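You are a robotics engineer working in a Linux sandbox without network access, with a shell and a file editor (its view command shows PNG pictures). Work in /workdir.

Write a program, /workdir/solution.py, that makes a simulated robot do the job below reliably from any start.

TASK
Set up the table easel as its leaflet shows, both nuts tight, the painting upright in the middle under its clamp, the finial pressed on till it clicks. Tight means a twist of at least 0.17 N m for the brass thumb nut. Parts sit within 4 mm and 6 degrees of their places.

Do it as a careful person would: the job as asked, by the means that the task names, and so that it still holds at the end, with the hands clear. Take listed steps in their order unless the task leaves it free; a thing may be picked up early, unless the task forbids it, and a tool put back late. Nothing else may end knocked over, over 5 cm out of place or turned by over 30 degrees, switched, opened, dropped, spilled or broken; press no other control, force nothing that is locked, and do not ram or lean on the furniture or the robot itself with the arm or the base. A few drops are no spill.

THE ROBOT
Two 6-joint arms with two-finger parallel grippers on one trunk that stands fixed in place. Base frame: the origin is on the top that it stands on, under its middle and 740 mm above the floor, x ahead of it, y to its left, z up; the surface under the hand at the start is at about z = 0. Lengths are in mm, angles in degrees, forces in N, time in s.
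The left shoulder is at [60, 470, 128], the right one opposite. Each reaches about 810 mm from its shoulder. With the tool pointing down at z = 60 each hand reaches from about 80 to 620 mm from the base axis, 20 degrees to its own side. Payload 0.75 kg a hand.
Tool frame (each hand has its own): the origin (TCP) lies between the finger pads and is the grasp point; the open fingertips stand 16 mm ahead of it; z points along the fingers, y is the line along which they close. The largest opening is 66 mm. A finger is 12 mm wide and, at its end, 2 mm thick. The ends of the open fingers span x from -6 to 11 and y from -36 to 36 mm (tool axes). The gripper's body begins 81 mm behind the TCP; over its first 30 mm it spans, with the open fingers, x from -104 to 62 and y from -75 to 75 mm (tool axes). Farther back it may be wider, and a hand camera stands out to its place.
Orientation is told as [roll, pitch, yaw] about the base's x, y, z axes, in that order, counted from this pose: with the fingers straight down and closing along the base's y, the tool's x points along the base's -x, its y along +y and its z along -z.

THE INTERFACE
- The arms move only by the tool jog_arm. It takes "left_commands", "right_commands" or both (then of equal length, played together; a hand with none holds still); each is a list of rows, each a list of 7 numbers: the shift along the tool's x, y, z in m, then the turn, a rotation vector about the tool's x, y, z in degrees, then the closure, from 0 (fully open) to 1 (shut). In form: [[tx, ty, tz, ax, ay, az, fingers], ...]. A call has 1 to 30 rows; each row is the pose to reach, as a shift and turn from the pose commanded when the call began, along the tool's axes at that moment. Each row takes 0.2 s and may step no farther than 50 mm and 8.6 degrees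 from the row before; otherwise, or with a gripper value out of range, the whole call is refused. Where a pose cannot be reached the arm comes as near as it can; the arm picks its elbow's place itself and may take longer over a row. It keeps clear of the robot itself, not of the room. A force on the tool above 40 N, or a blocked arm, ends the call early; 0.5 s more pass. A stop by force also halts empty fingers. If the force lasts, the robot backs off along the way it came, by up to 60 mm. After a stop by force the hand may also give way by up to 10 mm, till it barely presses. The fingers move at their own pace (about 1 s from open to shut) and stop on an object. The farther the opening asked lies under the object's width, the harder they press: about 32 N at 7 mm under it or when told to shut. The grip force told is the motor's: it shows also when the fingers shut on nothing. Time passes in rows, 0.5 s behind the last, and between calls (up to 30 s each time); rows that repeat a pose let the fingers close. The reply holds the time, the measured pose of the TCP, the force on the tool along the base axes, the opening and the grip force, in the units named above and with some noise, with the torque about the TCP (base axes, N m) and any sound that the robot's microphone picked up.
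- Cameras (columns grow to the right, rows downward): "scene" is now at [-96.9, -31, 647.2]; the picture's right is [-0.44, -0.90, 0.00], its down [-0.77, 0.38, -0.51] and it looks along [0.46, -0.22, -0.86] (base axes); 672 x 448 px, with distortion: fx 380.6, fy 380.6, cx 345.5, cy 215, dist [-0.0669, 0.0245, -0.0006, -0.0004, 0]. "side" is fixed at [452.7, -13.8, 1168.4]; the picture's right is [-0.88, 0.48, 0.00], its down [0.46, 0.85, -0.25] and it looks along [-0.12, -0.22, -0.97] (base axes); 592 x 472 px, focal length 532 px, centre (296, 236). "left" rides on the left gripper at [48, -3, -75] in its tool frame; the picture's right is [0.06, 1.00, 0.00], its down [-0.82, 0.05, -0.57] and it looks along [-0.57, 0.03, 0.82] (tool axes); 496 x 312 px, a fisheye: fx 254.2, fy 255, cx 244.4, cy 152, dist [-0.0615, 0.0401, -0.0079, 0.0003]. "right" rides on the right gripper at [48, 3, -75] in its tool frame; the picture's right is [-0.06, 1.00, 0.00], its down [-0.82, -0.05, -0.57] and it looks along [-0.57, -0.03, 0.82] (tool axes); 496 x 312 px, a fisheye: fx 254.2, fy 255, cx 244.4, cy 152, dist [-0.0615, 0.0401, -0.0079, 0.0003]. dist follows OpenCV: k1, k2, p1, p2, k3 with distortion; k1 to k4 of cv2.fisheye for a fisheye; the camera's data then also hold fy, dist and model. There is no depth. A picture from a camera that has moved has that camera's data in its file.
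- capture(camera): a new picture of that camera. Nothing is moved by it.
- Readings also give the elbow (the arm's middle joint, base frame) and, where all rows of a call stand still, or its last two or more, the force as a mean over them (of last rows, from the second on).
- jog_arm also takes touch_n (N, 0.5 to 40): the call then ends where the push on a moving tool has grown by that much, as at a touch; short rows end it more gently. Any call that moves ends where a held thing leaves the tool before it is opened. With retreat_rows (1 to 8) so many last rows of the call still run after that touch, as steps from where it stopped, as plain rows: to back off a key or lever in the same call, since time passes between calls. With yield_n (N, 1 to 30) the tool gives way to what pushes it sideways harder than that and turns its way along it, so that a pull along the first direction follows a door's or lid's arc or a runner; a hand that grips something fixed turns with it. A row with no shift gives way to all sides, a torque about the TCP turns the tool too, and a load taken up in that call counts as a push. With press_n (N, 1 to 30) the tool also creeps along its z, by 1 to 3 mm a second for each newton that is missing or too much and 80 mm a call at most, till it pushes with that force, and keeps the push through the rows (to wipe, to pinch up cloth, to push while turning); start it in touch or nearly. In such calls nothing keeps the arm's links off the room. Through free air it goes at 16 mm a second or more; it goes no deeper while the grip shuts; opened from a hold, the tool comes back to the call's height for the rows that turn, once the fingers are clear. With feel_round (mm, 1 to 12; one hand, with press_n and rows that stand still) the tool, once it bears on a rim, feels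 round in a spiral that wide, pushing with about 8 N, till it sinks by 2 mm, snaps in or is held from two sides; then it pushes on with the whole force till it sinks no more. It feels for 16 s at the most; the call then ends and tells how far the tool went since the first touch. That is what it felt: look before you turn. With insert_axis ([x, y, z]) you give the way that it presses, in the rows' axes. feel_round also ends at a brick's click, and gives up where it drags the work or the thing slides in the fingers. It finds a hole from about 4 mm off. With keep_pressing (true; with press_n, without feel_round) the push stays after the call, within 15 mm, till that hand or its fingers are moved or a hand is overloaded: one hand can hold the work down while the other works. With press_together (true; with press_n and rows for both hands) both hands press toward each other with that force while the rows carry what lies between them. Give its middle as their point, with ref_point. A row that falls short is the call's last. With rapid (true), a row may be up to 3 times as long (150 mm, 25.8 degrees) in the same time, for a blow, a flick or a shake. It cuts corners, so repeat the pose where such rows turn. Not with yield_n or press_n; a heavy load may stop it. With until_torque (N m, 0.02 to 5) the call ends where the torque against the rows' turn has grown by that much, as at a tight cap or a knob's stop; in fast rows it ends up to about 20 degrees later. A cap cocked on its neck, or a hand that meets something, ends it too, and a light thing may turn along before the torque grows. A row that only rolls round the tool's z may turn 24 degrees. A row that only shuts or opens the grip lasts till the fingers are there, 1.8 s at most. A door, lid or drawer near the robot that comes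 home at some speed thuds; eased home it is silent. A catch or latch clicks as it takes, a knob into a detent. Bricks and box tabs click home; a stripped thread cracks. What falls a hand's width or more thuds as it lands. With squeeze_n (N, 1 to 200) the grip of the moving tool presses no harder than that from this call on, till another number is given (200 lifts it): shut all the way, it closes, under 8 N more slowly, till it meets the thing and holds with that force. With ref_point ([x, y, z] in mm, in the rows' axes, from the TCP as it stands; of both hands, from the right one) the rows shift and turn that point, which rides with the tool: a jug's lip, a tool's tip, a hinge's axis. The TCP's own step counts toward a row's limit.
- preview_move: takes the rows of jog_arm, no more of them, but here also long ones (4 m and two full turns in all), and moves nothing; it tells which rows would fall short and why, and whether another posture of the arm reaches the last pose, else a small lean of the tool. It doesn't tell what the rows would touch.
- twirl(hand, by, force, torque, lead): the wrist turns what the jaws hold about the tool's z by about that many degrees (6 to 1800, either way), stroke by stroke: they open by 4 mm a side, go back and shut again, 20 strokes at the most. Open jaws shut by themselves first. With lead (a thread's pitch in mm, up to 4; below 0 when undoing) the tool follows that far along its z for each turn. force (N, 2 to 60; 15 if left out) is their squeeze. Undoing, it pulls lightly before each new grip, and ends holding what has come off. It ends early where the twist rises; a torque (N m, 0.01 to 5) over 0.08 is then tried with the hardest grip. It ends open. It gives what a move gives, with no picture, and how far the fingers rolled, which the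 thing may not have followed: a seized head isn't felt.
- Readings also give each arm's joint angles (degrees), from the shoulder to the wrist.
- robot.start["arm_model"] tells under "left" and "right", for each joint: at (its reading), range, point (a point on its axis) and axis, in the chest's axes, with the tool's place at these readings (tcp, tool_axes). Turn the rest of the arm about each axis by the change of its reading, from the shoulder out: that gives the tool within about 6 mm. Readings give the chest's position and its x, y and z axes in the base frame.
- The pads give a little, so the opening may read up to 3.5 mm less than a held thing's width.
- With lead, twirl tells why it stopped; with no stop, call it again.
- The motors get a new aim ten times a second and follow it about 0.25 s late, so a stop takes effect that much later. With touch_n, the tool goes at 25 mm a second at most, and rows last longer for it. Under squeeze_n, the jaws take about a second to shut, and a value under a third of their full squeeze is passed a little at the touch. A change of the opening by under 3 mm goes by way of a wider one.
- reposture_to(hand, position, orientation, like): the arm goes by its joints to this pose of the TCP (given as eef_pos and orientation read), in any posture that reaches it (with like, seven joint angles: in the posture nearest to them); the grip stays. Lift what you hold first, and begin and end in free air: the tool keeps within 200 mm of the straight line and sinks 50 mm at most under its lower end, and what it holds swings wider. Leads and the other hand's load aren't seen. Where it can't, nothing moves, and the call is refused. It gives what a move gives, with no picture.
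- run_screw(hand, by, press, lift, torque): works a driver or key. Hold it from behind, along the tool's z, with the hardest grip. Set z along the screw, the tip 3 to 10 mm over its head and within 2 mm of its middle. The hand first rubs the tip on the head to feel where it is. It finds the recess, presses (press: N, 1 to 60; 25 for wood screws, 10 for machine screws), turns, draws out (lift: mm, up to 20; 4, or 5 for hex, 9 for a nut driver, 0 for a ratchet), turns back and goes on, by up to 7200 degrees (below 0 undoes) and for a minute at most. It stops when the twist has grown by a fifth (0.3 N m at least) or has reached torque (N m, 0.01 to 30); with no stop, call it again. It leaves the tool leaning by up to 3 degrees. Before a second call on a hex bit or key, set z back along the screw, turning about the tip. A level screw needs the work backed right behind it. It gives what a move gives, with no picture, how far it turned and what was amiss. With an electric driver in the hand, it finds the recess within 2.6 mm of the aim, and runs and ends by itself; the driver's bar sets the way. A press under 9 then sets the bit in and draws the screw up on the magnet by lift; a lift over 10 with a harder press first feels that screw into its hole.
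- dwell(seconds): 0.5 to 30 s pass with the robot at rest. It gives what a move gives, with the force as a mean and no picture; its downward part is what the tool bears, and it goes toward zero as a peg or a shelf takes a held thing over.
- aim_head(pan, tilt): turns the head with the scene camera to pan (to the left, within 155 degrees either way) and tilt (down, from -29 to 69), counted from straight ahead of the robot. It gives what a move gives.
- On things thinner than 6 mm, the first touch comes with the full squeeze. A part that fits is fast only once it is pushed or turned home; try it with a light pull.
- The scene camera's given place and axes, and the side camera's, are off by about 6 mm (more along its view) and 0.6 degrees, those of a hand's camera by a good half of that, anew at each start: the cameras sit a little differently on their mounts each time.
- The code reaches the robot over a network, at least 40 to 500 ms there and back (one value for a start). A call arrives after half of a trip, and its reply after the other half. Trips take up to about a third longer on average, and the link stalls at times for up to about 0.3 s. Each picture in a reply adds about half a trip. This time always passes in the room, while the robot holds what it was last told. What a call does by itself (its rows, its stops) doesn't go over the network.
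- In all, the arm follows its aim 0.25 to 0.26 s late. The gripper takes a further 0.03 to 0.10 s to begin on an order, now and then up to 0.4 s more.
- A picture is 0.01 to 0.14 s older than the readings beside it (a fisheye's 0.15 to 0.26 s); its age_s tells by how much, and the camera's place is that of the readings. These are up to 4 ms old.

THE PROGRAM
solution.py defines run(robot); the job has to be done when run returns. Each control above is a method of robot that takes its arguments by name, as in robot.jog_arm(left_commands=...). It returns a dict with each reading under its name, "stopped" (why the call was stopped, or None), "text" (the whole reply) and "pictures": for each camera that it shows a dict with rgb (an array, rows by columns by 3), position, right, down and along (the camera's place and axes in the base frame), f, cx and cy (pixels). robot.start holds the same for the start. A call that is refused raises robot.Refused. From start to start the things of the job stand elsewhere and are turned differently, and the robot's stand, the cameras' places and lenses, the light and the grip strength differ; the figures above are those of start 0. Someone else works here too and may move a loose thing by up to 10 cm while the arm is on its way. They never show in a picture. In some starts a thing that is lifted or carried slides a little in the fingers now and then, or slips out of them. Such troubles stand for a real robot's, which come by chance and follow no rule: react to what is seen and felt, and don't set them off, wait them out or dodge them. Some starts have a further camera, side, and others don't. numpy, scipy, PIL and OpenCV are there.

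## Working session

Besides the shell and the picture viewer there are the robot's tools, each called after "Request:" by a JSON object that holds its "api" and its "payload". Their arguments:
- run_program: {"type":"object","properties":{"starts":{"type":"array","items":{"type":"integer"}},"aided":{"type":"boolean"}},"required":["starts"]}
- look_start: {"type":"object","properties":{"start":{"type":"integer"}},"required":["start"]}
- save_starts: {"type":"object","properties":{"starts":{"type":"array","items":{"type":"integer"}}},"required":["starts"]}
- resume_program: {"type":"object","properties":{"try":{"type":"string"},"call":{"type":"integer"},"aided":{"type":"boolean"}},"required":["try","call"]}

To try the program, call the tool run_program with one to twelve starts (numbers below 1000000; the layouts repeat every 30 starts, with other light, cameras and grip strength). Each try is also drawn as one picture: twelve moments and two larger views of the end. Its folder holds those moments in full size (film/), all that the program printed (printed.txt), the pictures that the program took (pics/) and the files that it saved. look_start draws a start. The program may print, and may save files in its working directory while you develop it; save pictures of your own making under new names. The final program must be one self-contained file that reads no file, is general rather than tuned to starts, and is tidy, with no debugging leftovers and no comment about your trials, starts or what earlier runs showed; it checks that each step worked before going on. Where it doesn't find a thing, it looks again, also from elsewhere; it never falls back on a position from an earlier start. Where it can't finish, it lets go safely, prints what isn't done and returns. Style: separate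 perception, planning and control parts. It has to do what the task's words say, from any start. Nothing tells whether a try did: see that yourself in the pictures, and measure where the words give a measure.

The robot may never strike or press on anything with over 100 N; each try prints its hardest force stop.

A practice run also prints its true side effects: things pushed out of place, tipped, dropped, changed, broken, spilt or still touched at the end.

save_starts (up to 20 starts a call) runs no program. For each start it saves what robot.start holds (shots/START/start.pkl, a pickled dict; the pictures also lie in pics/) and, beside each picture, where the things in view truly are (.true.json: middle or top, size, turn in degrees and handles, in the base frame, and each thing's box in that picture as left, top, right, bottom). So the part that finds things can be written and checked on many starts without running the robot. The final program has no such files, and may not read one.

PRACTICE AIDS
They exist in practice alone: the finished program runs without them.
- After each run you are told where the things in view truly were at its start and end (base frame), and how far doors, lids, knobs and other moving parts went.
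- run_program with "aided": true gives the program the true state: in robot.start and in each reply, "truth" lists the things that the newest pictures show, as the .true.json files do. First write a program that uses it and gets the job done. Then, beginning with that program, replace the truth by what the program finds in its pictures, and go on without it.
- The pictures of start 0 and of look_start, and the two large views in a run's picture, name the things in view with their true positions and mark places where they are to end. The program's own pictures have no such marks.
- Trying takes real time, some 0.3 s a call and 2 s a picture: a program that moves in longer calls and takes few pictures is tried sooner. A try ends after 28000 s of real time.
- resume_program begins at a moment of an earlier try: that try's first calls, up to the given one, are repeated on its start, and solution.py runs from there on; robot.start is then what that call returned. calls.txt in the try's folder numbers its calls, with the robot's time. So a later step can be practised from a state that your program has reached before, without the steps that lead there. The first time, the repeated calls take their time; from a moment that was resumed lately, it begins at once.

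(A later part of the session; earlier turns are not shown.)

```bash
cd /workdir; cat src/p20_parts.py
```

```text
# ----------------------------------------------------------------------------
# The kit: its parts, how they may be gripped, and the leaflet's steps
# A part's axes: origin in the middle of its foot, x to the right, y to the back, z up.
# ----------------------------------------------------------------------------
Grasp = collections.namedtuple("Grasp", "tool width cost")


def grasps(point, width, yaws, tilts, cost=0.0, pinch=PINCH):
    """Ways to pinch a part at a point: at yaw 0 the fingers close along its y; a tilt raises the hand's camera."""
    result = []
    for yaw, tilt in itertools.product(yaws, tilts):
        hand = spin(Z, yaw) @ POINTING_DOWN @ spin(Y, tilt) @ pose(-pinch)
        height = max(point[2], TIP_CLEARANCE - fingers_bulk(width).at(hand).lowest()) if tilt < 90 else point[2]
        result.append(Grasp(shift(point[0], point[1], height) @ hand, width, cost + max(tilt / 35, -tilt / 18)))
    return result


def tumbled_grasps(point, width, yaws, tilts=(40, -50), height=None):
    """Ways to take a part that lies on its side: from above to shift it, and at some tilts to stand it up.
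    Given its height, these also serve to get it from its top onto a side."""
    ways = grasps(point, width, yaws, tilts, 4)
    flipped = [way._replace(tool=shift(z=height) @ ON_TOP @ way.tool) for way in ways if height]
    return grasps(point, width, yaws, [90], 4) + ways + flipped


ON_FRONT, ON_BACK, ON_RIGHT, ON_LEFT, ON_TOP = spin(X, 90), spin(X, -90), spin(Y, 90), spin(Y, -90), spin(X, 180)


class Kind:
    """A sort of part, of one colour or with one for each of its first solids. Its symmetry is the turn about z that
    leaves it as it was, 0 for a round one; its rests are the turns, besides upright, in which it may come to lie."""

    def __init__(self, name, shape, colour, symmetry, ways=(), rests=(ON_FRONT,)):
        self.name, self.shape, self.symmetry, self.rests = name, shape, symmetry, rests
        self.colours = [colour] * len(shape.solids) if isinstance(colour, str) else colour
        self.turns = [spin(Z, yaw) for yaw in np.arange(0, 360, symmetry or 7.5)]
        self.grasps = sorted((grasp for grasp in ways if HAND_BULK.at(grasp.tool).gap(shape.bulk) > 3),
                             key=lambda grasp: grasp.cost)


TIP_CLEARANCE = 2.5
# A grasp that costs more than this serves only to shift a part on the table.
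SURE_GRASP = 3.9
# Tilts of the hand. Between the ones named askance, its camera looks along a tall part and can't see the foot.
SLIGHT, ASKANCE = (0, 15, -15, 28, -28), (0, 14, 40, 58)
BEAM = shift(0, 22.5, 52) @ spin(X, -10)
POST_XS = (-50.0, 50.0)
RED_HOLE, BLUE_HOLE, RECESS = (68.0, -60.5), (96.0, -36.5), (-75.0, -52.5)

BASE = Kind(
    "base", Shape([bar(224, 165, (2, 22)), bar(150, 34, (-38, 0), frame=BEAM)],
                  [*(bar(17, 17, (-24, 0), x, 0, BEAM) for x in POST_XS), rod(9, (6, 22), *RED_HOLE),
                   rod(9, (6, 22), *BLUE_HOLE), rod(42, (12, 22), *RECESS)]), "light wood", 360)
POST = Kind(
    "post", Shape([bevelled(15.7, 15.7, 129, 1.3), turned([(2.9, 129), (2.9, 154), (2, 155)])]), "light wood", 90,
    grasps((0, 0, 108), 16, [0], ASKANCE) + tumbled_grasps((0, 0, 68), 16, [0], ()))
COLLAR = Kind(
    "collar", Shape([bar(25.8, 25.8, (0, 22))], [bar(17.3, 17.3, (0, 22))]), "dark wood", 90,
    grasps((0, 0, 13), 26, [0], SLIGHT + (40, -40)) + tumbled_grasps((0, 0, 13), 26, [0]))
LEDGE = Kind(
    "ledge", Shape([block((-80, 80), (-2.4, 25), (0, 16)), block((-80, 80), (-25, -2.4), (0, 10)),
                    block((-80, 80), (-25, -20), (10, 16))],
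                   [*(bar(18, 17.2, (0, 16), x, 11) for x in POST_XS), bar(23.6, 13.2, (5, 16), 0, 11)]),
    "light wood", 360,
    [grasp for x, cost in ((0, 0), (-45, 4), (45, 4)) for grasp in grasps((x, 0, 9), 50, [0, 180], SLIGHT, cost)]
    + tumbled_grasps((0, 0, 9), 50, [0, 180], height=16), (ON_TOP, ON_RIGHT, ON_LEFT))
RAIL = Kind(
    "head rail", Shape([bar(136, 26.6, (0, 14))], [*(rod(7.2, (0, 14), x) for x in POST_XS), bar(23.6, 13.2, (0, 14))]),
    "light wood", 180, grasps((0, 0, 9), 26.6, [0], SLIGHT))
NUT = Kind(
    "nut", Shape([rod(23.4, (3, 14)), rod(12, (0, 3))], [rod(6.3, (0, 14))]), "brass", 0,
    grasps((0, 0, 10), 23.5, [0], SLIGHT + (40,), pinch=PINCH * Z)
    + grasps((0, 0, 10), 23.5, [0], (15, 22, 30, 40), 1, pinch=np.array([4.0, 0, 11]))
    + grasps((0, 0, 9), 23.5, [0], (10, 15, 20, 25, 32), 4, pinch=np.array([7.0, 0, 13]))
    + tumbled_grasps((0, 0, 10), 23.5, [0], height=14), (ON_FRONT, ON_TOP))
MAST = Kind(
    "mast", Shape([bevelled(22, 12, 190, 2.3), turned([(3.5, 190), (3.5, 199), (2.5, 200)])]), "dark wood", 180,
    grasps((0, 0, 140), 22, [90], ASKANCE) + grasps((0, 0, 140), 12, [0], ASKANCE, cost=0.5)
    + tumbled_grasps((0, 0, 96), 22, [90], ()) + tumbled_grasps((0, 0, 96), 12, [0], ()), (ON_FRONT, ON_RIGHT))
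PAINTING = Kind(
    "painting", Shape([bar(130, 14, (0, 150))]), "painted", 360,
    [grasp for x, tilts, cost in ((-46, (0, 8, -12), 0), (46, (54, 66), 0), (-54, (-20, -28, -36), 1))
     for sign, yaw in ((1, 0), (-1, 180)) for grasp in grasps((sign * x, 0, 134), 14, [yaw], tilts, cost)])
CLAMP = Kind(
    "clamp", Shape([block((-20, 20), (-1.8, 24.5), (0, 20)), block((-20, 20), (-19.7, -1.8), (5.5, 20)),
                    block((-20, 20), (-24.5, -19.7), (0, 20))], [bar(23.8, 13.7, (0, 20), 0, 11.5)]),
    "light wood", 360,
    grasps((0, 9, 14), 40, [90, 270], SLIGHT) + grasps((0, 0, 12), 49, [0, 180], SLIGHT, cost=1)
    + tumbled_grasps((0, 0, 12), 40, [90, 270], height=20) + tumbled_grasps((0, 0, 12), 49, [0, 180], height=20),
    (ON_TOP, ON_FRONT, ON_BACK, ON_RIGHT, ON_LEFT))
FINIAL = Kind(
    "finial", Shape([turned([(10.9, 0), (10.9, 10.7), (10.2, 14.4), (8.3, 17.6), (5.4, 20.1), (1.9, 21.4)])]),
    "light wood", 0, grasps((0, 0, 9), 22, [0], SLIGHT) + tumbled_grasps((0, 0, 9), 22, [0]))
DIPPER = Kind(
    "dipper", Shape([turned([(19.3, 0), (20, 38)])], [rod(34, (4, 38))]), "green", 0,
    grasps((0, 0, 27), 40, [0], SLIGHT + (40, -40)) + tumbled_grasps((0, 0, 22), 40, [0], height=38),
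    (ON_FRONT, ON_TOP))
BRUSH_SHAPE = Shape([turned([(4, 0), (3.9, 50), (3.45, 92)]), turned([(3.35, 92), (3.05, 107.8)]),
                     turned([(2.9, 107.8), (3.6, 114.9), (2.5, 122), (0.6, 128)])], bands=[(3.45, 92), (3.05, 107.8)])
BRUSH_GRASPS = (grasps((0, 0, 72), 7.4, [0], ASKANCE) + grasps((0, 0, 92), 6.9, [0], ASKANCE, cost=1)
                + tumbled_grasps((0, 0, 56), 7.6, [0], ()))
RED_BRUSH = Kind("red brush", BRUSH_SHAPE, ["red"], 0, BRUSH_GRASPS)
BLUE_BRUSH = Kind("blue brush", BRUSH_SHAPE, ["blue"], 0, BRUSH_GRASPS)
# How a brush is put into a post's hole of the rack, toward one of its corners, and how it topples on from there.
LEANS = [spin(Z, yaw) @ shift(-2.1) @ spin(Y, 12) for yaw in (45, 135, 225, 315)]
TOPPLE = shift(-1.5) @ spin(Y, 13)
RACK = Kind("rack", Shape([bar(60, 260, (0, 26))]), "white", 180)
STAND = Kind("stand", Shape([bar(90, 50, (0, 25))]), "white", 180)
LEAFLET = Kind("leaflet", Shape([bar(422, 3, (0, 301), frame=shift(z=2) @ spin(X, -30))]), "printed", 360)
CONTENTS = {RACK: [(kind, shift(0, y, 6)) for kind, y in ((RED_BRUSH, -105.7), (BLUE_BRUSH, -60.7), (POST, -10.7),
                                                          (POST, 44.3), (MAST, 99.3))],
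            STAND: [(PAINTING, shift(z=8))]}
FULL_RACK = Kind(
    "full rack", Shape([*RACK.shape.solids, bar(16, 16, (26, 135), 0, -10.7), bar(16, 16, (26, 135), 0, 44.3),
                        bar(22, 12, (26, 196), 0, 99.3)]), ["white", "light wood", "light wood", "dark wood"], 360)
FULL_STAND = Kind("full stand", Shape([bar(130, 14, (8, 158)), *STAND.shape.solids]), ["painted", "white"], 360)
FASTENERS = NUT, FINIAL
# The turns in which a part looks much the same from afar.
MISTAKABLE = {LEDGE: (0, 180), CLAMP: (0, 90, 180, 270)}


class Step(collections.namedtuple("Step", "name kind place gates entry slide snug", defaults=(0.0, np.eye(4)))):
    """A part's place in the base's axes, and its gates: the parts that guide it there, each with the point where its
    close fit begins. Then two heights over that place: where it first comes level with the easel, and from where it
    may be left to slide down by itself. Last, how it is nudged as it is set down."""


def on_beam(name, kind, place, gates, *rest, **named):
    gates = [(guide, apply(BEAM, point)) for guide, point in gates]
    return Step(name, kind, BEAM @ shift(*place), gates, *rest, **named)


def on_base(name, kind, spot, floor):
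    return Step(name, kind, shift(*spot, floor), [("base", np.array([*spot, 22.0]))], 22 - floor)


def is_hole(spot):
    """Whether a spot to put a part aside is a hole in the rack, and not one on the table."""
    return spot[2, 2] > 0.9 and spot[2, 3] > 3


def on_table(kind, spot):
    return Step(kind.name, kind, spot, [], 20.0 if is_hole(spot) else 0.0)


def at_rest(spot):
    """Where a part ends that is let go of at a spot."""
    return spot @ TOPPLE if is_hole(spot) else spot


def way_up(frame):
    """The way that a part is lifted from a frame: along its z, unless it has tumbled."""
    return frame[:3, 2] if frame[2, 2] > 0.7 else Z


def raised(frame, height):
    return moved(frame, height * way_up(frame))


def resting(kind, rest):
    """The pose of a part that rests on the table in some turn, with its middle over the origin."""
    return moved(rest, -apply(rest, kind.shape.centre) * (1, 1, 0) - kind.shape.bulk.at(rest).lowest() * Z)


BASE_STEP = on_table(BASE, np.eye(4))
HANDS = list(zip(("left", "right"), POST_XS))
SHOULDERS, STUDS = ([(hand + " post", (x, 0, height)) for hand, x in HANDS] for height in (104, 130.5))
STEPS = [
    *(on_beam(hand + " post", POST, (x, 0, -24), [("base", (x, 0, 0))], 24) for hand, x in HANDS),
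    *(on_beam(hand + " collar", COLLAR, (x, 0, 0), [gate], 131, 55) for (hand, x), gate in zip(HANDS, SHOULDERS)),
    on_beam("ledge", LEDGE, (0, -11, 22), SHOULDERS, 109, 45),
    on_beam("head rail", RAIL, (0, 0, 105), STUDS, 26),
    *(on_beam(hand + " nut", NUT, (x, 0, 119), [gate], 12) for (hand, x), gate in zip(HANDS, STUDS)),
    on_beam("mast", MAST, (0, 0, 27), [("head rail", (0, 0, 119)), ("ledge", (0, 0, 38))], 106),
    on_beam("painting", PAINTING, (0, -21.5, 32), [("ledge", (0, -21.5, 38))], 6, snug=shift(y=2.5) @ spin(X, 2)),
    on_beam("clamp", CLAMP, (0, -11.5, 176.5), [("mast", (0, 0, 216))], 50.5, snug=shift(y=1.5)),
    on_beam("finial", FINIAL, (0, 0, 217), [("mast", (0, 0, 226.5))], 10),
    on_base("dipper", DIPPER, RECESS, 12),
    on_base("red brush", RED_BRUSH, RED_HOLE, 6),
    on_base("blue brush", BLUE_BRUSH, BLUE_HOLE, 6)]


class Thing:
    """A part in the room, where it was last seen. Once it is on the easel, step tells where it belongs.

    It is rough while its place is in doubt, and fast unless it has still to be screwed or pressed on.
    """

    def __init__(self, kind, frame, holder=None):
        self.kind, self.frame, self.holder, self.step = kind, frame, holder, None
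        self.is_rough, self.is_missed, self.is_fast, self.failed_picks = True, False, kind not in FASTENERS, []

    @property
    def bulk(self):
        return self.kind.shape.bulk.at(self.frame)

    @property
    def middle(self):
        return apply(self.frame, self.kind.shape.centre)

    @property
    def is_loose(self):
        return bool(self.kind.grasps) and self.holder is None
```

```bash
cd /workdir; python3 dev/dx.py 2 0.8 053_start432:563 053_start432:565 053_start432:567 053_start432:569; grep -n "fit base" runs/053_start432/log.txt | awk -F'[][ ]' '$2>=550 && $2<=575' | head; cat src/p37_room.py
```

```text
503:[552 906s]    fit base 0.97/67 [ 0.1 -0.7 -0.1 -0.  -0.   0.1]
514:[563 921s]    fit base 0.95/117 [ 1.7  0.3 -0.4  0.  -0.   0. ]
517:[565 925s]    fit base 0.87/93 [ 0.5  0.7 -0.1  0.   0.  -0.1]
520:[567 929s]    fit base 0.95/211 [-0.4 -0.6 -0.1  0.   0.   0.2]
523:[569 933s]    fit base 0.92/134 [-0.6  0.6 -0.1 -0.  -0.  -0.3]
526:[571 937s]    fit base 0.68/145 [ 0.9 -1.2 -0.2  0.  -0.   0.3]
# ----------------------------------------------------------------------------
# Perception: what stands where
# ----------------------------------------------------------------------------
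OTHER_KIT = Bulk.of([(150, 700), (290, 700), (0, 85)], [(350, 700), (245, 290), (0, 85)])
# The back wall, the head with its pole and foot, the other kit's end of the table, and the arms' pedestals.
FIXTURES = Bulk.joined([Bulk.of([(720, 900), (-900, 900), (0, 1200)], [(-50, 50), (-50, 50), (0, 35)],
                                [(-150, 26), (-40, 40), (0, 900)], [(-200, 20), (-130, 110), (560, 900)]),
                        OTHER_KIT, *(PEDESTAL_BULK.at(pose(shoulder)) for shoulder in SHOULDER.values())])
WALL_FOOT = Wires([[(x, 0, 0), (x + 100, 0, 0)] for x in range(-200, 300, 100)])


class Room:
    """The fixtures, the things on the table, and by their names the parts of the easel as far as it is built."""

    FOUND = 1.25
    # The handicaps of tumbled poses: for a part that has only gone from its place, and for one that has fallen.
    MISLAID, FALLEN = 0.25, 0.04

    def __init__(self):
        self.things, self.easel, self.mistakes, self.handicaps = [], {}, [], {}
        self.wall, self.wall_margin = lying(250, -680, 0), 25.0

    @property
    def fixtures(self):
        return Bulk.joined([FIXTURES, Bulk.of([(-900, 700), (-300, self.wall_margin), (0, 1200)]).at(self.wall)])

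    def others(self, *but):
        return [thing for thing in self.things if thing not in but]

    def of_kind(self, kind):
        return [thing for thing in self.things if thing.kind is kind]

    def missing(self):
        """The kinds of the kit's parts whose place isn't known, large ones first."""
        wanted = collections.Counter(step.kind for step in STEPS)
        wanted.subtract(thing.kind for thing in self.things)
        return sorted(wanted.elements(), key=lambda kind: -np.prod(kind.shape.high - kind.shape.low))

    def empty_places(self, kind):
        """The holders' places for a kind of part that nothing is known to stand in, each with its holder."""
        places = [(holder.frame @ place, holder) for holder in self.things
                  for part, place in CONTENTS.get(holder.kind, ()) if part is kind]
        taken = [thing.frame[:3, 3] for thing in self.things if thing.kind.grasps]
        return [(frame, holder) for frame, holder in places
                if all(np.linalg.norm(foot - frame[:3, 3]) > 20 for foot in taken)]

    def leaning_places(self):
        """The ways to put a brush into an empty wide hole of the rack, each with the rack."""
        return [(hole @ lean, rack) for hole, rack in self.empty_places(POST) for lean in LEANS]

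    def move(self, thing, frame):
        """Notes a thing's new frame; what stands in or on it goes along."""
        for rider in self.things:
            if rider.holder is thing:
                rider.frame = frame @ inverse(thing.frame) @ rider.frame
        thing.frame = frame

    def shift_all(self, offset):
        """Corrects all that was seen from the head by the same offset, and tells it."""
        self.wall = moved(self.wall, offset)
        for thing in self.things:
            thing.frame = moved(thing.frame, offset)
        return offset

    def note(self, finder, kind, frame, holder=None):
        thing = Thing(kind, frame, holder)
        self.things.append(thing)
        finder.add(thing)
        return thing

    def attach(self, thing, step):
        """Notes that a part is on the easel."""
        thing.step, thing.holder = step, self.easel["base"]
        self.easel[step.name] = thing
        self.handicaps.pop(thing.kind, None)

    def forget(self, thing):
        """Notes that a part isn't where it was thought to be."""
        self.things.remove(thing)
        self.mistakes.append(thing)
        if thing.step:
            del self.easel[thing.step.name]
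            self.handicaps[thing.kind] = self.FALLEN

    def lose(self, thing):
        """Notes that a part has left the fingers, and may lie on any side."""
        self.things.remove(thing)
        self.handicaps[thing.kind] = self.FALLEN

    def doubt(self, place, radius):
        """Notes that what stands on the table round a place has to be looked at anew."""
        for thing in self.things:
            away = np.linalg.norm(thing.frame[:2, 3] - place[:2]) - thing.kind.shape.radius
            if thing.holder is None and away < radius:
                thing.is_rough = thing.kind is not LEAFLET

    def furnish(self, finder):
        """Finds the base, the rack, the painting on its stand and the leaflet; tells whether all are known now."""
        facing = [spin(Z, yaw) for yaw in range(-130, -49, 5)]
        for kind, looks, poses in ((BASE, BASE, upright_poses(BASE)), (RACK, FULL_RACK, upright_poses(FULL_RACK)),
                                   (STAND, FULL_STAND, facing), (LEAFLET, LEAFLET, facing)):
            found = Find(0.0, None) if self.of_kind(kind) else finder.find(looks, poses)
            if found.merit > self.FOUND - 0.15:
                thing = self.note(finder, kind, found.frame)
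                for part, place in CONTENTS.get(kind, ()):
                    self.note(finder, part, found.frame @ place, thing)
                if kind is BASE:
                    self.easel["base"], thing.step = thing, BASE_STEP
        return all(self.of_kind(kind) for kind in (BASE, RACK, STAND, LEAFLET))

    def search(self, finder):
        """Notes the missing parts that show. A find counts less where one was mistaken before."""
        for kind in self.missing():
            if self.search_holders(finder, kind):
                continue
            found = finder.find_part(kind, self.handicaps.get(kind))
            if found.merit > self.FOUND:
                mistakes = sum(is_alike(kind, old.frame, found.frame) for old in self.mistakes if old.kind is kind)
                if found.merit - 0.15 * mistakes > self.FOUND:
                    self.note(finder, kind, found.frame)

    def question(self, view):
        """Notes a loose thing anew if it looks more like a missing part than like the one that it was taken for."""
        for thing in [thing for thing in self.things if thing.is_loose]:
            kinds = [kind for kind in dict.fromkeys(self.missing()) if kind is not thing.kind]
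            finder = Finder(view, OTHER_KIT) if kinds else None
            if finder and finder.shown(thing.kind, thing.frame, self.others(thing))[1] > 0.8:
                finder.add(*self.others(thing))
                limits = round_about(thing.middle, 15)
                finds = [(finder.find_part(kind, self.handicaps.get(kind), limits), kind) for kind in kinds]
                found, kind = max(finds, key=lambda pair: pair[0].merit)
                if found.merit > max(self.FOUND, finder.verified(thing.kind, thing.frame).merit + 0.1):
                    self.forget(thing)
                    self.note(finder, kind, found.frame)

    def search_holders(self, finder, kind):
        """Notes a missing part if it shows in the rack or on the stand; tells whether it did."""
        places = self.empty_places(kind)
        if kind.shape is BRUSH_SHAPE:
            places += [(at_rest(spot), rack) for spot, rack in self.leaning_places()]
        matches = [(*self.match(finder, Thing(kind, frame), [frame], 4, 2), holder) for frame, holder in places]
        matches = [(fit, holder) for fit, colour, holder in matches
                   if colour > 0.2 and fit.share > 0.7 and fit.count > 30]
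        if matches:
            fit, holder = max(matches, key=lambda match: match[0].evidence)
            self.note(finder, kind, fit.frame, holder)
        return bool(matches)

    def match(self, finder, thing, frames, across, yaw):
        """The best fit of a thing about some frames, and how much of it has its colour there."""
        others = self.others(thing)
        fits = (locate(finder.view, thing.kind, frame, lying_doubt(frame, across, yaw), others, 6) for frame in frames)
        fit = max(fits, key=lambda fit: fit.evidence)
        return fit, finder.colour_share(thing.kind, fit.frame, others)

    def confirm(self, finder, thing, is_near=False):
        """Measures a thing anew in a hand's view; tells whether it showed about where it was thought to be."""
        if thing.kind in self.handicaps and thing.is_loose and not is_near:
            found = finder.find_part(thing.kind, self.handicaps[thing.kind], round_about(thing.middle, 25))
            thing.frame = found.frame if found.merit > self.FOUND - 0.15 else thing.frame
        yaws = MISTAKABLE.get(thing.kind, (0,)) if thing.is_rough and thing.frame[2, 2] > 0.9 else (0,)
        fit, colour = self.match(finder, thing, [thing.frame @ spin(Z, yaw) for yaw in yaws],
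                                 *((2, 2) if is_near else (10, 7) if thing.is_rough else (5, 4)))
        fewest = 35 if colour < 0.2 and thing.holder is None else 12
        if fit.count < fewest or fit.share < 0.66 - 0.36 * colour:
            return False
        self.move(thing, fit.frame)
        thing.is_rough = False
        return True

    def follow(self, finder, thing):
        """Finds the base, the rack or the stand anew, as it may have been pushed aside with what it holds."""
        finder = Finder(finder.view, OTHER_KIT)
        finder.add(*(other for other in self.others(thing) if other.holder is not thing))
        is_full = thing.kind is STAND and any(painting.holder is thing for painting in self.of_kind(PAINTING))
        poses = [spin(Z, yaw_of(thing.frame) + yaw) for yaw in range(-40, 41, 5)]
        found = finder.find(FULL_STAND if is_full else thing.kind, poses, round_about(thing.middle, 140))
        if found.merit > self.FOUND:
            self.move(thing, found.frame)
            self.confirm(finder, thing)

    def refresh(self, finder):
        """Measures the things in doubt that a hand's view shows well; forgets loose parts that are gone."""
        for thing in [thing for thing in self.things if thing.is_rough]:
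            _, share = finder.shown(thing.kind, thing.frame, self.others(thing))
            if share > (0.8 if thing.kind.grasps else 0.25) and not self.confirm(finder, thing):
                if thing.kind in (BASE, RACK, STAND):
                    self.follow(finder, thing)
                elif thing.is_loose:
                    self.forget(thing)

    def measure_wall(self, view):
        """Measures the side wall's foot more closely, if that hasn't been done and the view shows it."""
        if self.wall_margin < 10:
            return
        to_camera = inverse(view.pose)
        blockers = view.blockers + [(thing.kind.shape, to_camera @ thing.frame) for thing in self.things]
        fit = search_shape(view, WALL_FOOT, to_camera @ self.wall, spreads(0.1, 15, 0.1, 0.1, 0.1, 1), blockers)
        if fit.share > 0.58 and fit.count > 50:
            self.wall, self.wall_margin = view.pose @ fit.frame, 8.0 if fit.share > 0.8 else 11.0

    def measure_base(self, view, doubt):
        """Finds the base anew in a picture, and with it all that stands on it; tells whether it showed.
        If much of it should have shown and didn't, it is in doubt."""
        base = self.easel["base"]
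        fit = locate(view, BASE, lying(*base.frame[:2, 3], yaw_of(base.frame)), doubt, self.others(base))
        if fit.share < 0.55 or fit.count < 60 and fit.evidence < 15:
            base.is_rough |= 0 < fit.share < 0.4 and fit.count / fit.share > 200
            return False
        self.move(base, fit.frame)
        base.is_rough = False
        return True

    def measure_guides(self, view, guides, doubt, shows_base):
        """Measures how some parts on the easel stand, as far as a picture shows them."""
        for guide in guides:
            fit = locate(view, guide.kind, guide.frame, doubt, self.others(guide), rides_along=shows_base)
            if fit.share > 0.6 and fit.count > 12:
                guide.frame = fit.frame
```

View /workdir/v/a.png

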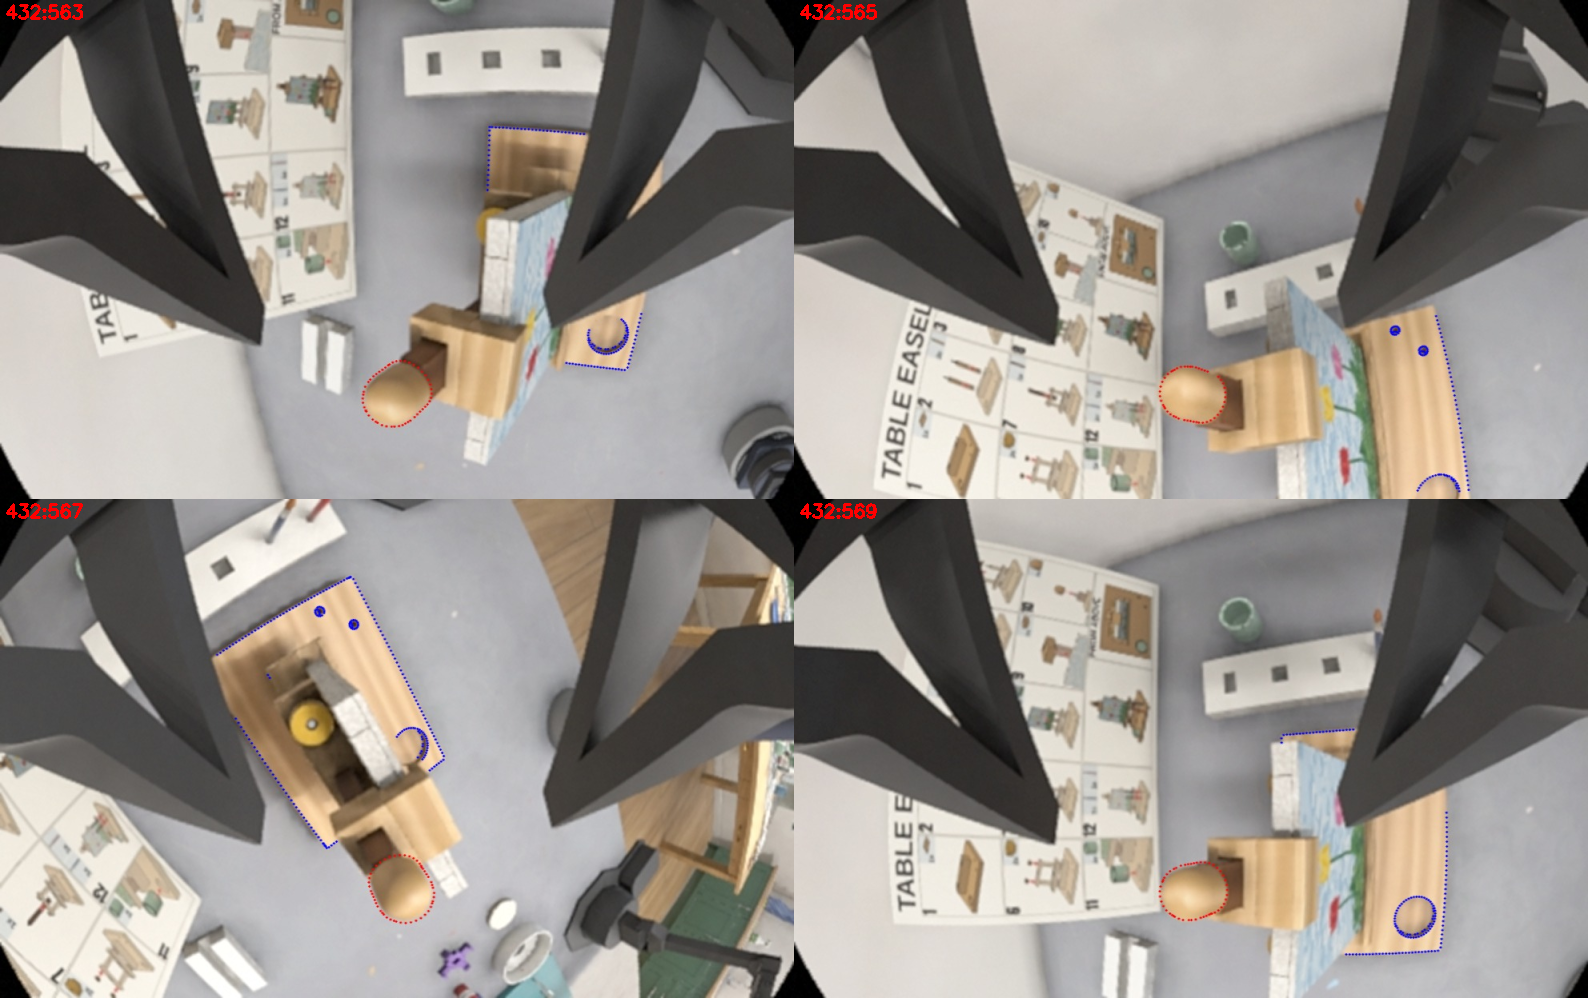

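```bash
cd /workdir; ls runs/053_start432 | grep -v dbg_ ; cat runs/053_start432/printed.txt | tail -5; tail -3 runs/053_start432/calls.txt | cut -c1-200
```

```text
calls.txt
ck_0.pkl
ck_1.pkl
ck_10.pkl
ck_11.pkl
ck_12.pkl
ck_13.pkl
ck_14.pkl
ck_15.pkl
ck_2.pkl
ck_3.pkl
ck_4.pkl
ck_5.pkl
ck_6.pkl
ck_7.pkl
ck_8.pkl
ck_9.pkl
film
film.png
fits.pkl
jogs.pkl
log.txt
looks.pkl
pics
printed.txt
solution.py
cpu 121
875 1404.2 s jog_arm
876 1404.3 s capture
877 1410.1 s jog_arm
```

```bash
cd /workdir; awk '/STEP 13/{f=1} f' runs/053_start437/log.txt | grep -v "fit base" | sed -n '1,125p' | cut -c1-140
```

```text
[589 958s] STEP 13 red brush
[589 958s]  work red brush [ 122. -359.    7.] right cost 4.27 tilt 40 w 7.4 open 25.4 
[591 962s]    fit red brush 0.81/79 [ 0.7  1.1 -0.  -0.1 -0.  -0.1]
[591 962s]   confirm red brush True colour 0.87 [ 123. -359.] -88
[591 962s]  work red brush [ 123. -359.    7.] right cost 4.25 tilt 40 w 7.4 open 25.4 
[593 964s]    fit red brush 0.73/49 [ 0.1 -0.  -0.  -0.  -0.  -0. ]
[593 964s]   confirm red brush True colour 0.38 [ 123. -360.] -88
[597 969s]  picked 6.7 q [ 81.  -7. 138. -12.  88. -15.]
[601 976s]    fit red brush 0.73/95 [-0.2 -0.1 -0.5 -0.1 -0.4 -0. ]
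[601 976s]    fit red brush 0.74/95 [-0.2 -0.1 -0.9 -0.  -0.3 -0. ]
[601 976s]    fit red brush 0.72/90 [-0.2 -0.1  4.8 -0.  -0.1 -0. ]
[602 978s]  brought; release 0.0 q [ 81.   7. 114. -30.  87. -42.]
[605 982s]      push -4.0 -> [ 0.3 -0.6 -5.2] F [ 1. -0. -0.]
[606 983s]      push -6.5 -> [ 0.  -0.4 -6.8] F [ 0. -2.  1.]
[607 983s]    fit red brush 0.80/102 [-0.6  0.  -0.5  0.  -0.  -0. ]
[607 983s]    fit red brush 0.80/102 [ 0.   0.2 -0.4  0.1  0.1  0. ]
[607 983s]    fit red brush 0.49/38 [ 1.1  0.5 -0.7  0.6 -2.4  0. ]
[608 985s]      push 0.18 -> [ 0.6 -0.1  0.9] F [-1.  0.  5.]
[609 986s]      push -2.5 -> [0.7 1.2 0.7] F [-1.  1. 10.]
[610 986s]    fit red brush 0.76/97 [-0.8 -1.2 -0.4 -1.   0.2 -0. ]
[610 986s]    fit red brush 0.49/59 [-0.6 -1.1  0.4 -0.6  0.1  0.1]
[610 986s]    fit red brush 0.38/12 [10.5  1.5  0.1  1.2 -8.2  0. ]
[614 993s]    fit red brush 0.85/129 [ 0.4 -0.2  1.2  0.3  0.2 -0. ]
[614 993s]  SEATED 0.71 -0.56 1.18
[614 993s] == checkpoint 14
[614 993s] STEP 14 blue brush
[614 993s]  work blue brush [ 167. -357.    7.] right cost 3.64 tilt 40 w 7.4 open 25.4 
[616 997s]    fit red brush 0.74/67 [-0.6  1.4 -0.   0.   0.   0.1]
[616 997s]   confirm blue brush True colour 0.94 [ 168. -356.] -88
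[616 997s]  work blue brush [ 168. -356.    7.] right cost 3.08 tilt 40 w 7.4 open 25.4 
[618 999s]    fit red brush 0.69/50 [-0.1  0.1 -0.  -0.   0.  -0. ]
[618 999s]   confirm blue brush True colour 0.53 [ 168. -356.] -88
[622 1005s]  picked 6.7 q [ 71.  -5. 135. -18.  86. -22.]
[627 1020s]    fit red brush 0.41/13 [ 8.1  0.2 -0.2  0.1 -7.2 -0. ]
[627 1020s]    fit red brush 0.37/27 [-2.3  2.9  2.9  2.8 -2.8 -0. ]
[627 1020s]    fit red brush 0.35/26 [-5.3  1.2  1.6  1.9 -1.6  0. ]
[627 1020s]    fit red brush 0.38/30 [-5.1  1.3  4.6  2.1 -1.5  0.1]
[627 1020s]    fit red brush 0.32/16 [15.9  2.3  0.1  1.1 -8.1 -0. ]
[627 1020s] SETBACK the blue brush wasn't seen in the fingers
[630 1023s]    fit red brush 0.44/14 [ 8.1  0.2 -0.2  0.2 -7.2 -0. ]
[630 1023s]    fit red brush 0.39/20 [-6.2 -1.6  2.1 -0.6 -1.6 -0. ]
[630 1023s]    fit red brush 0.28/17 [-1.6  1.9  2.1  2.2 -3.4  0. ]
[630 1023s]    fit red brush 0.28/19 [ 1.6  3.8  5.3  3.6 -5.   0. ]
[630 1023s]    fit red brush 0.42/36 [-7.2  1.1  3.2  1.8  0.   0.1]
[630 1023s] SETBACK the blue brush wasn't seen in the fingers
[633 1029s]    fit red brush 0.31/40 [-0.3 -0.5 -0.2  0.1 -0.1  0.1]
[633 1029s]    fit red brush 0.28/19 [-2.7 -1.3 -0.8 -0.9 -2.6 -0. ]
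[633 1029s]    fit red brush 0.28/22 [-6.1  1.8  6.7  2.7 -1.8 -0.1]
[633 1029s]    fit red brush 0.52/46 [-9.3 -0.4  1.8 -0.4  0.3  0.3]
[633 1029s]    fit red brush 0.40/44 [-0.6 -0.3 -2.  -0.2  0.7  0. ]
[633 1029s]    SLIPPED [-12.5  -1.2   5.   -0.1  -0.4  -0.4]
[636 1034s]      push 8.67 -> [ 0.6  0.3 11.3] F [ 2. -2. 14.]
[637 1035s]      push -0.33 -> [-1.3  0.1  3.9] F [ 4.  0. 13.]
[639 1037s]    fit red brush 0.39/24 [ 7.9  6.2  0.3  4.4 -4.   0.4]
[639 1037s]    fit red brush 0.41/25 [ 8.5  5.4  1.2  4.1 -4.3  0.5]
[639 1037s]    fit red brush 0.35/20 [ 7.6  4.9  1.7  3.5 -4.1  0.4]
[639 1037s]    fit red brush 0.32/16 [ 7.6  2.   0.7  1.6 -4.1  0.3]
[639 1037s]    fit red brush 0.26/13 [ 1.5  1.9  1.7  1.7 -2.7  0.2]
[639 1037s] SETBACK the blue brush wasn't seen in the fingers
[644 1046s]    fit red brush 0.44/14 [ 4.9  3.4 -0.6  2.7 -3.9  0.4]
[644 1046s]    fit red brush 0.54/30 [ 8.3  4.9 -0.1  3.4 -4.2  0.1]
[644 1046s]    fit red brush 0.44/14 [ 7.   3.   0.1  2.4 -4.5  0.4]
[644 1046s]    fit red brush 0.41/13 [ 6.8  3.   2.2  2.3 -4.1  0.6]
[644 1046s]    fit red brush 0.40/17 [12.5  3.4 -0.7  1.8 -5.   0.2]
[644 1046s] SETBACK the blue brush wasn't seen in the fingers
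[647 1052s]    fit red brush 0.33/27 [ 0.4  0.6  0.   0.3 -0.3 -0.1]
[647 1052s]    fit red brush 0.39/26 [ 17.2   4.7   0.5   3.6 -10.2   0.5]
[647 1052s]    fit red brush 0.39/19 [10.1  5.7  3.4  4.2 -6.6  0.5]
[647 1052s]    fit red brush 0.40/31 [ 34.3   3.1  -1.4   2.  -17.4   0.2]
[647 1052s]    fit red brush 0.51/34 [ 34.6   3.3  -0.5   2.1 -16.6   0.2]
[647 1052s]    SLIPPED [-3.7  1.1 26.6  0.2 16.8 -0.2]
[653 1062s]      push 0.65 -> [ 1.6 -0.2  0.5] F [-1.  0.  1.]
[654 1063s]      push -1.5 -> [-0.4 -0.  -0.8] F [-1.  0.  0.]
[658 1068s]  work blue brush [ 274. -350.    7.] right cost 2.67 tilt 40 w 7.4 open 25.4 
[660 1071s]    fit red brush 0.04/4 [ 0.   0.1  0.  -0.4  0.   0.1]
[660 1071s]   confirm blue brush False colour 0.00 [ 274. -350.] -165
[660 1071s] SETBACK the blue brush isn't where it was seen
[662 1073s]   confirm base True colour 0.94 [ 271. -156.] -93
[662 1073s]    fit rack 1.00/90 [-1.2  1.   0.   0.   0.  -1.4]
[662 1073s]   confirm rack True colour 0.91 [ 228. -353.] -89
[662 1073s]  work blue brush [ 275. -350.    7.] right cost 2.67 tilt 40 w 7.4 open 25.4 
[664 1076s]    fit red brush 0.38/15 [-4.6  2.  -1.1 -0.1 -8.6  1.4]
[664 1076s]   confirm blue brush False colour 0.03 [ 275. -350.] -167
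[664 1076s] SETBACK the blue brush isn't where it was seen
[666 1078s]   confirm base True colour 0.94 [ 270. -157.] -93
[666 1078s]    fit rack 1.00/93 [ 0.2 -0.3  0.   0.   0.   0. ]
[666 1078s]   confirm rack True colour 0.91 [ 228. -353.] -89
[666 1078s]    fit red brush 0.00/0 [0. 0. 0. 0. 0. 0.]
[666 1078s]    fit red brush 0.60/25 [-2.   2.8 -0.8 -9.1 -8.8 -3.5]
[666 1078s]    fit red brush 0.44/30 [-1.7 -2.2 -0.7  7.5 -7.2  2.9]
[666 1078s]    fit red brush 0.03/1 [ 0.4 -3.4  0.3  6.   1.1  2.2]
[666 1078s]    fit red brush 0.03/1 [-0.1 -0.3 -0.   0.3 -0.2  0.1]
[666 1078s]    fit red brush 0.30/21 [ -3.   -0.1  -1.3   0.5 -14.3   0.1]
[666 1078s]    fit red brush 0.07/7 [ 0.6 -2.5 -0.  -2.6 -7.7 -0.9]
[666 1078s]    fit red brush 0.02/2 [-0.1 -1.3 -0.8  8.7 -3.   3.3]
[666 1078s]    fit red brush 0.21/28 [  0.4   3.7   0.6 -11.3   1.8  -4.2]
[666 1078s]   find blue brush 0.87 [ 337. -386.   -0.] 0 up [-0. -0.  1.]
[666 1078s]   find blue brush 1.07 [ 131. -542.    4.] 55 up [ 0.  1. -0.]
[668 1086s]    fit red brush 0.00/0 [0. 0. 0. 0. 0. 0.]
[668 1086s]    fit red brush 0.06/8 [ 1.7  0.9  0.7 -0.8 -1.  -0.3]
[668 1086s]    fit red brush 0.36/13 [-0.3 -2.8 -0.2 12.2  0.5  4.7]
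[668 1086s]    fit red brush 0.00/0 [-0.1 -0.   0.2 -0.  -0.  -0. ]
[668 1086s]    fit red brush 0.09/10 [-0.7  0.1 -0.4 -0.5 -1.9 -0.2]
[668 1086s]    fit red brush 0.29/35 [-6.2 -3.  -2.6 -4.9 -3.4 -1.9]
[668 1086s]    fit red brush 0.61/20 [-0.4 -1.6 -0.1  5.6 -2.8  2.1]
[668 1086s]    fit red brush 0.11/10 [ 0.4 -0.7  0.2 -0.6 -0.6 -0.2]
[668 1086s]    fit red brush 0.25/32 [ 1.2  7.1  1.3 -9.4  3.2 -3.3]
[668 1086s]   find blue brush 1.0 [ 170. -507.    0.] 0 up [-0.  0.  1.]
[668 1086s]   find blue brush 1.03 [ 363. -324.    4.] -2 up [ 0.  1. -0.]
[670 1094s]    fit red brush 0.25/7 [-0.   0.2 -0.   0.   0.  -0. ]
[670 1094s]    fit red brush 0.24/29 [ 2.6 -5.5  1.1  8.6  9.4  3.3]
[670 1094s]    fit red brush 0.20/27 [-1.6  2.5 -0.7 -9.8 -9.8 -3.8]
[670 1094s]    fit red brush 0.03/2 [-0.  -0.  -0.   0.1 -0.   0. ]
[670 1094s]    fit red brush 0.21/23 [ 0.6  1.6  0.2 -0.5 -3.5 -0.2]
[670 1094s]    fit red brush 0.00/0 [0. 0. 0. 0. 0. 0.]
[670 1094s]    fit red brush 0.00/0 [0. 0. 0. 0. 0. 0.]
[670 1094s]    fit red brush 0.08/11 [-0.2 -0.4 -0.1 -0.4  0.5 -0.2]
[670 1094s]    fit red brush 0.51/18 [-0.5  1.6 -0.3 -4.4 -5.3 -1.6]
[670 1094s]   find blue brush 0.85 [ 297. -553.    0.] 0 up [0. 0. 1.]
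[670 1094s]   find blue brush 0.95 [ 319. -378.    4.] -88 up [0. 1. 0.]
[672 1101s]    fit red brush 0.00/0 [0. 0. 0. 0. 0. 0.]
[672 1101s]    fit red brush 0.00/0 [0. 0. 0. 0. 0. 0.]
[672 1101s]    fit red brush 0.00/0 [0. 0. 0. 0. 0. 0.]
[672 1101s]    fit red brush 0.00/0 [0. 0. 0. 0. 0. 0.]
[672 1101s]    fit red brush 0.00/0 [0. 0. 0. 0. 0. 0.]
```

```bash
cd /workdir; python3 dev/dx.py 2 0.8 053_start437:601 053_start437:627 053_start437:633 053_start437:639 053_start437:644 053_start437:647
```

```text
(no output)
```

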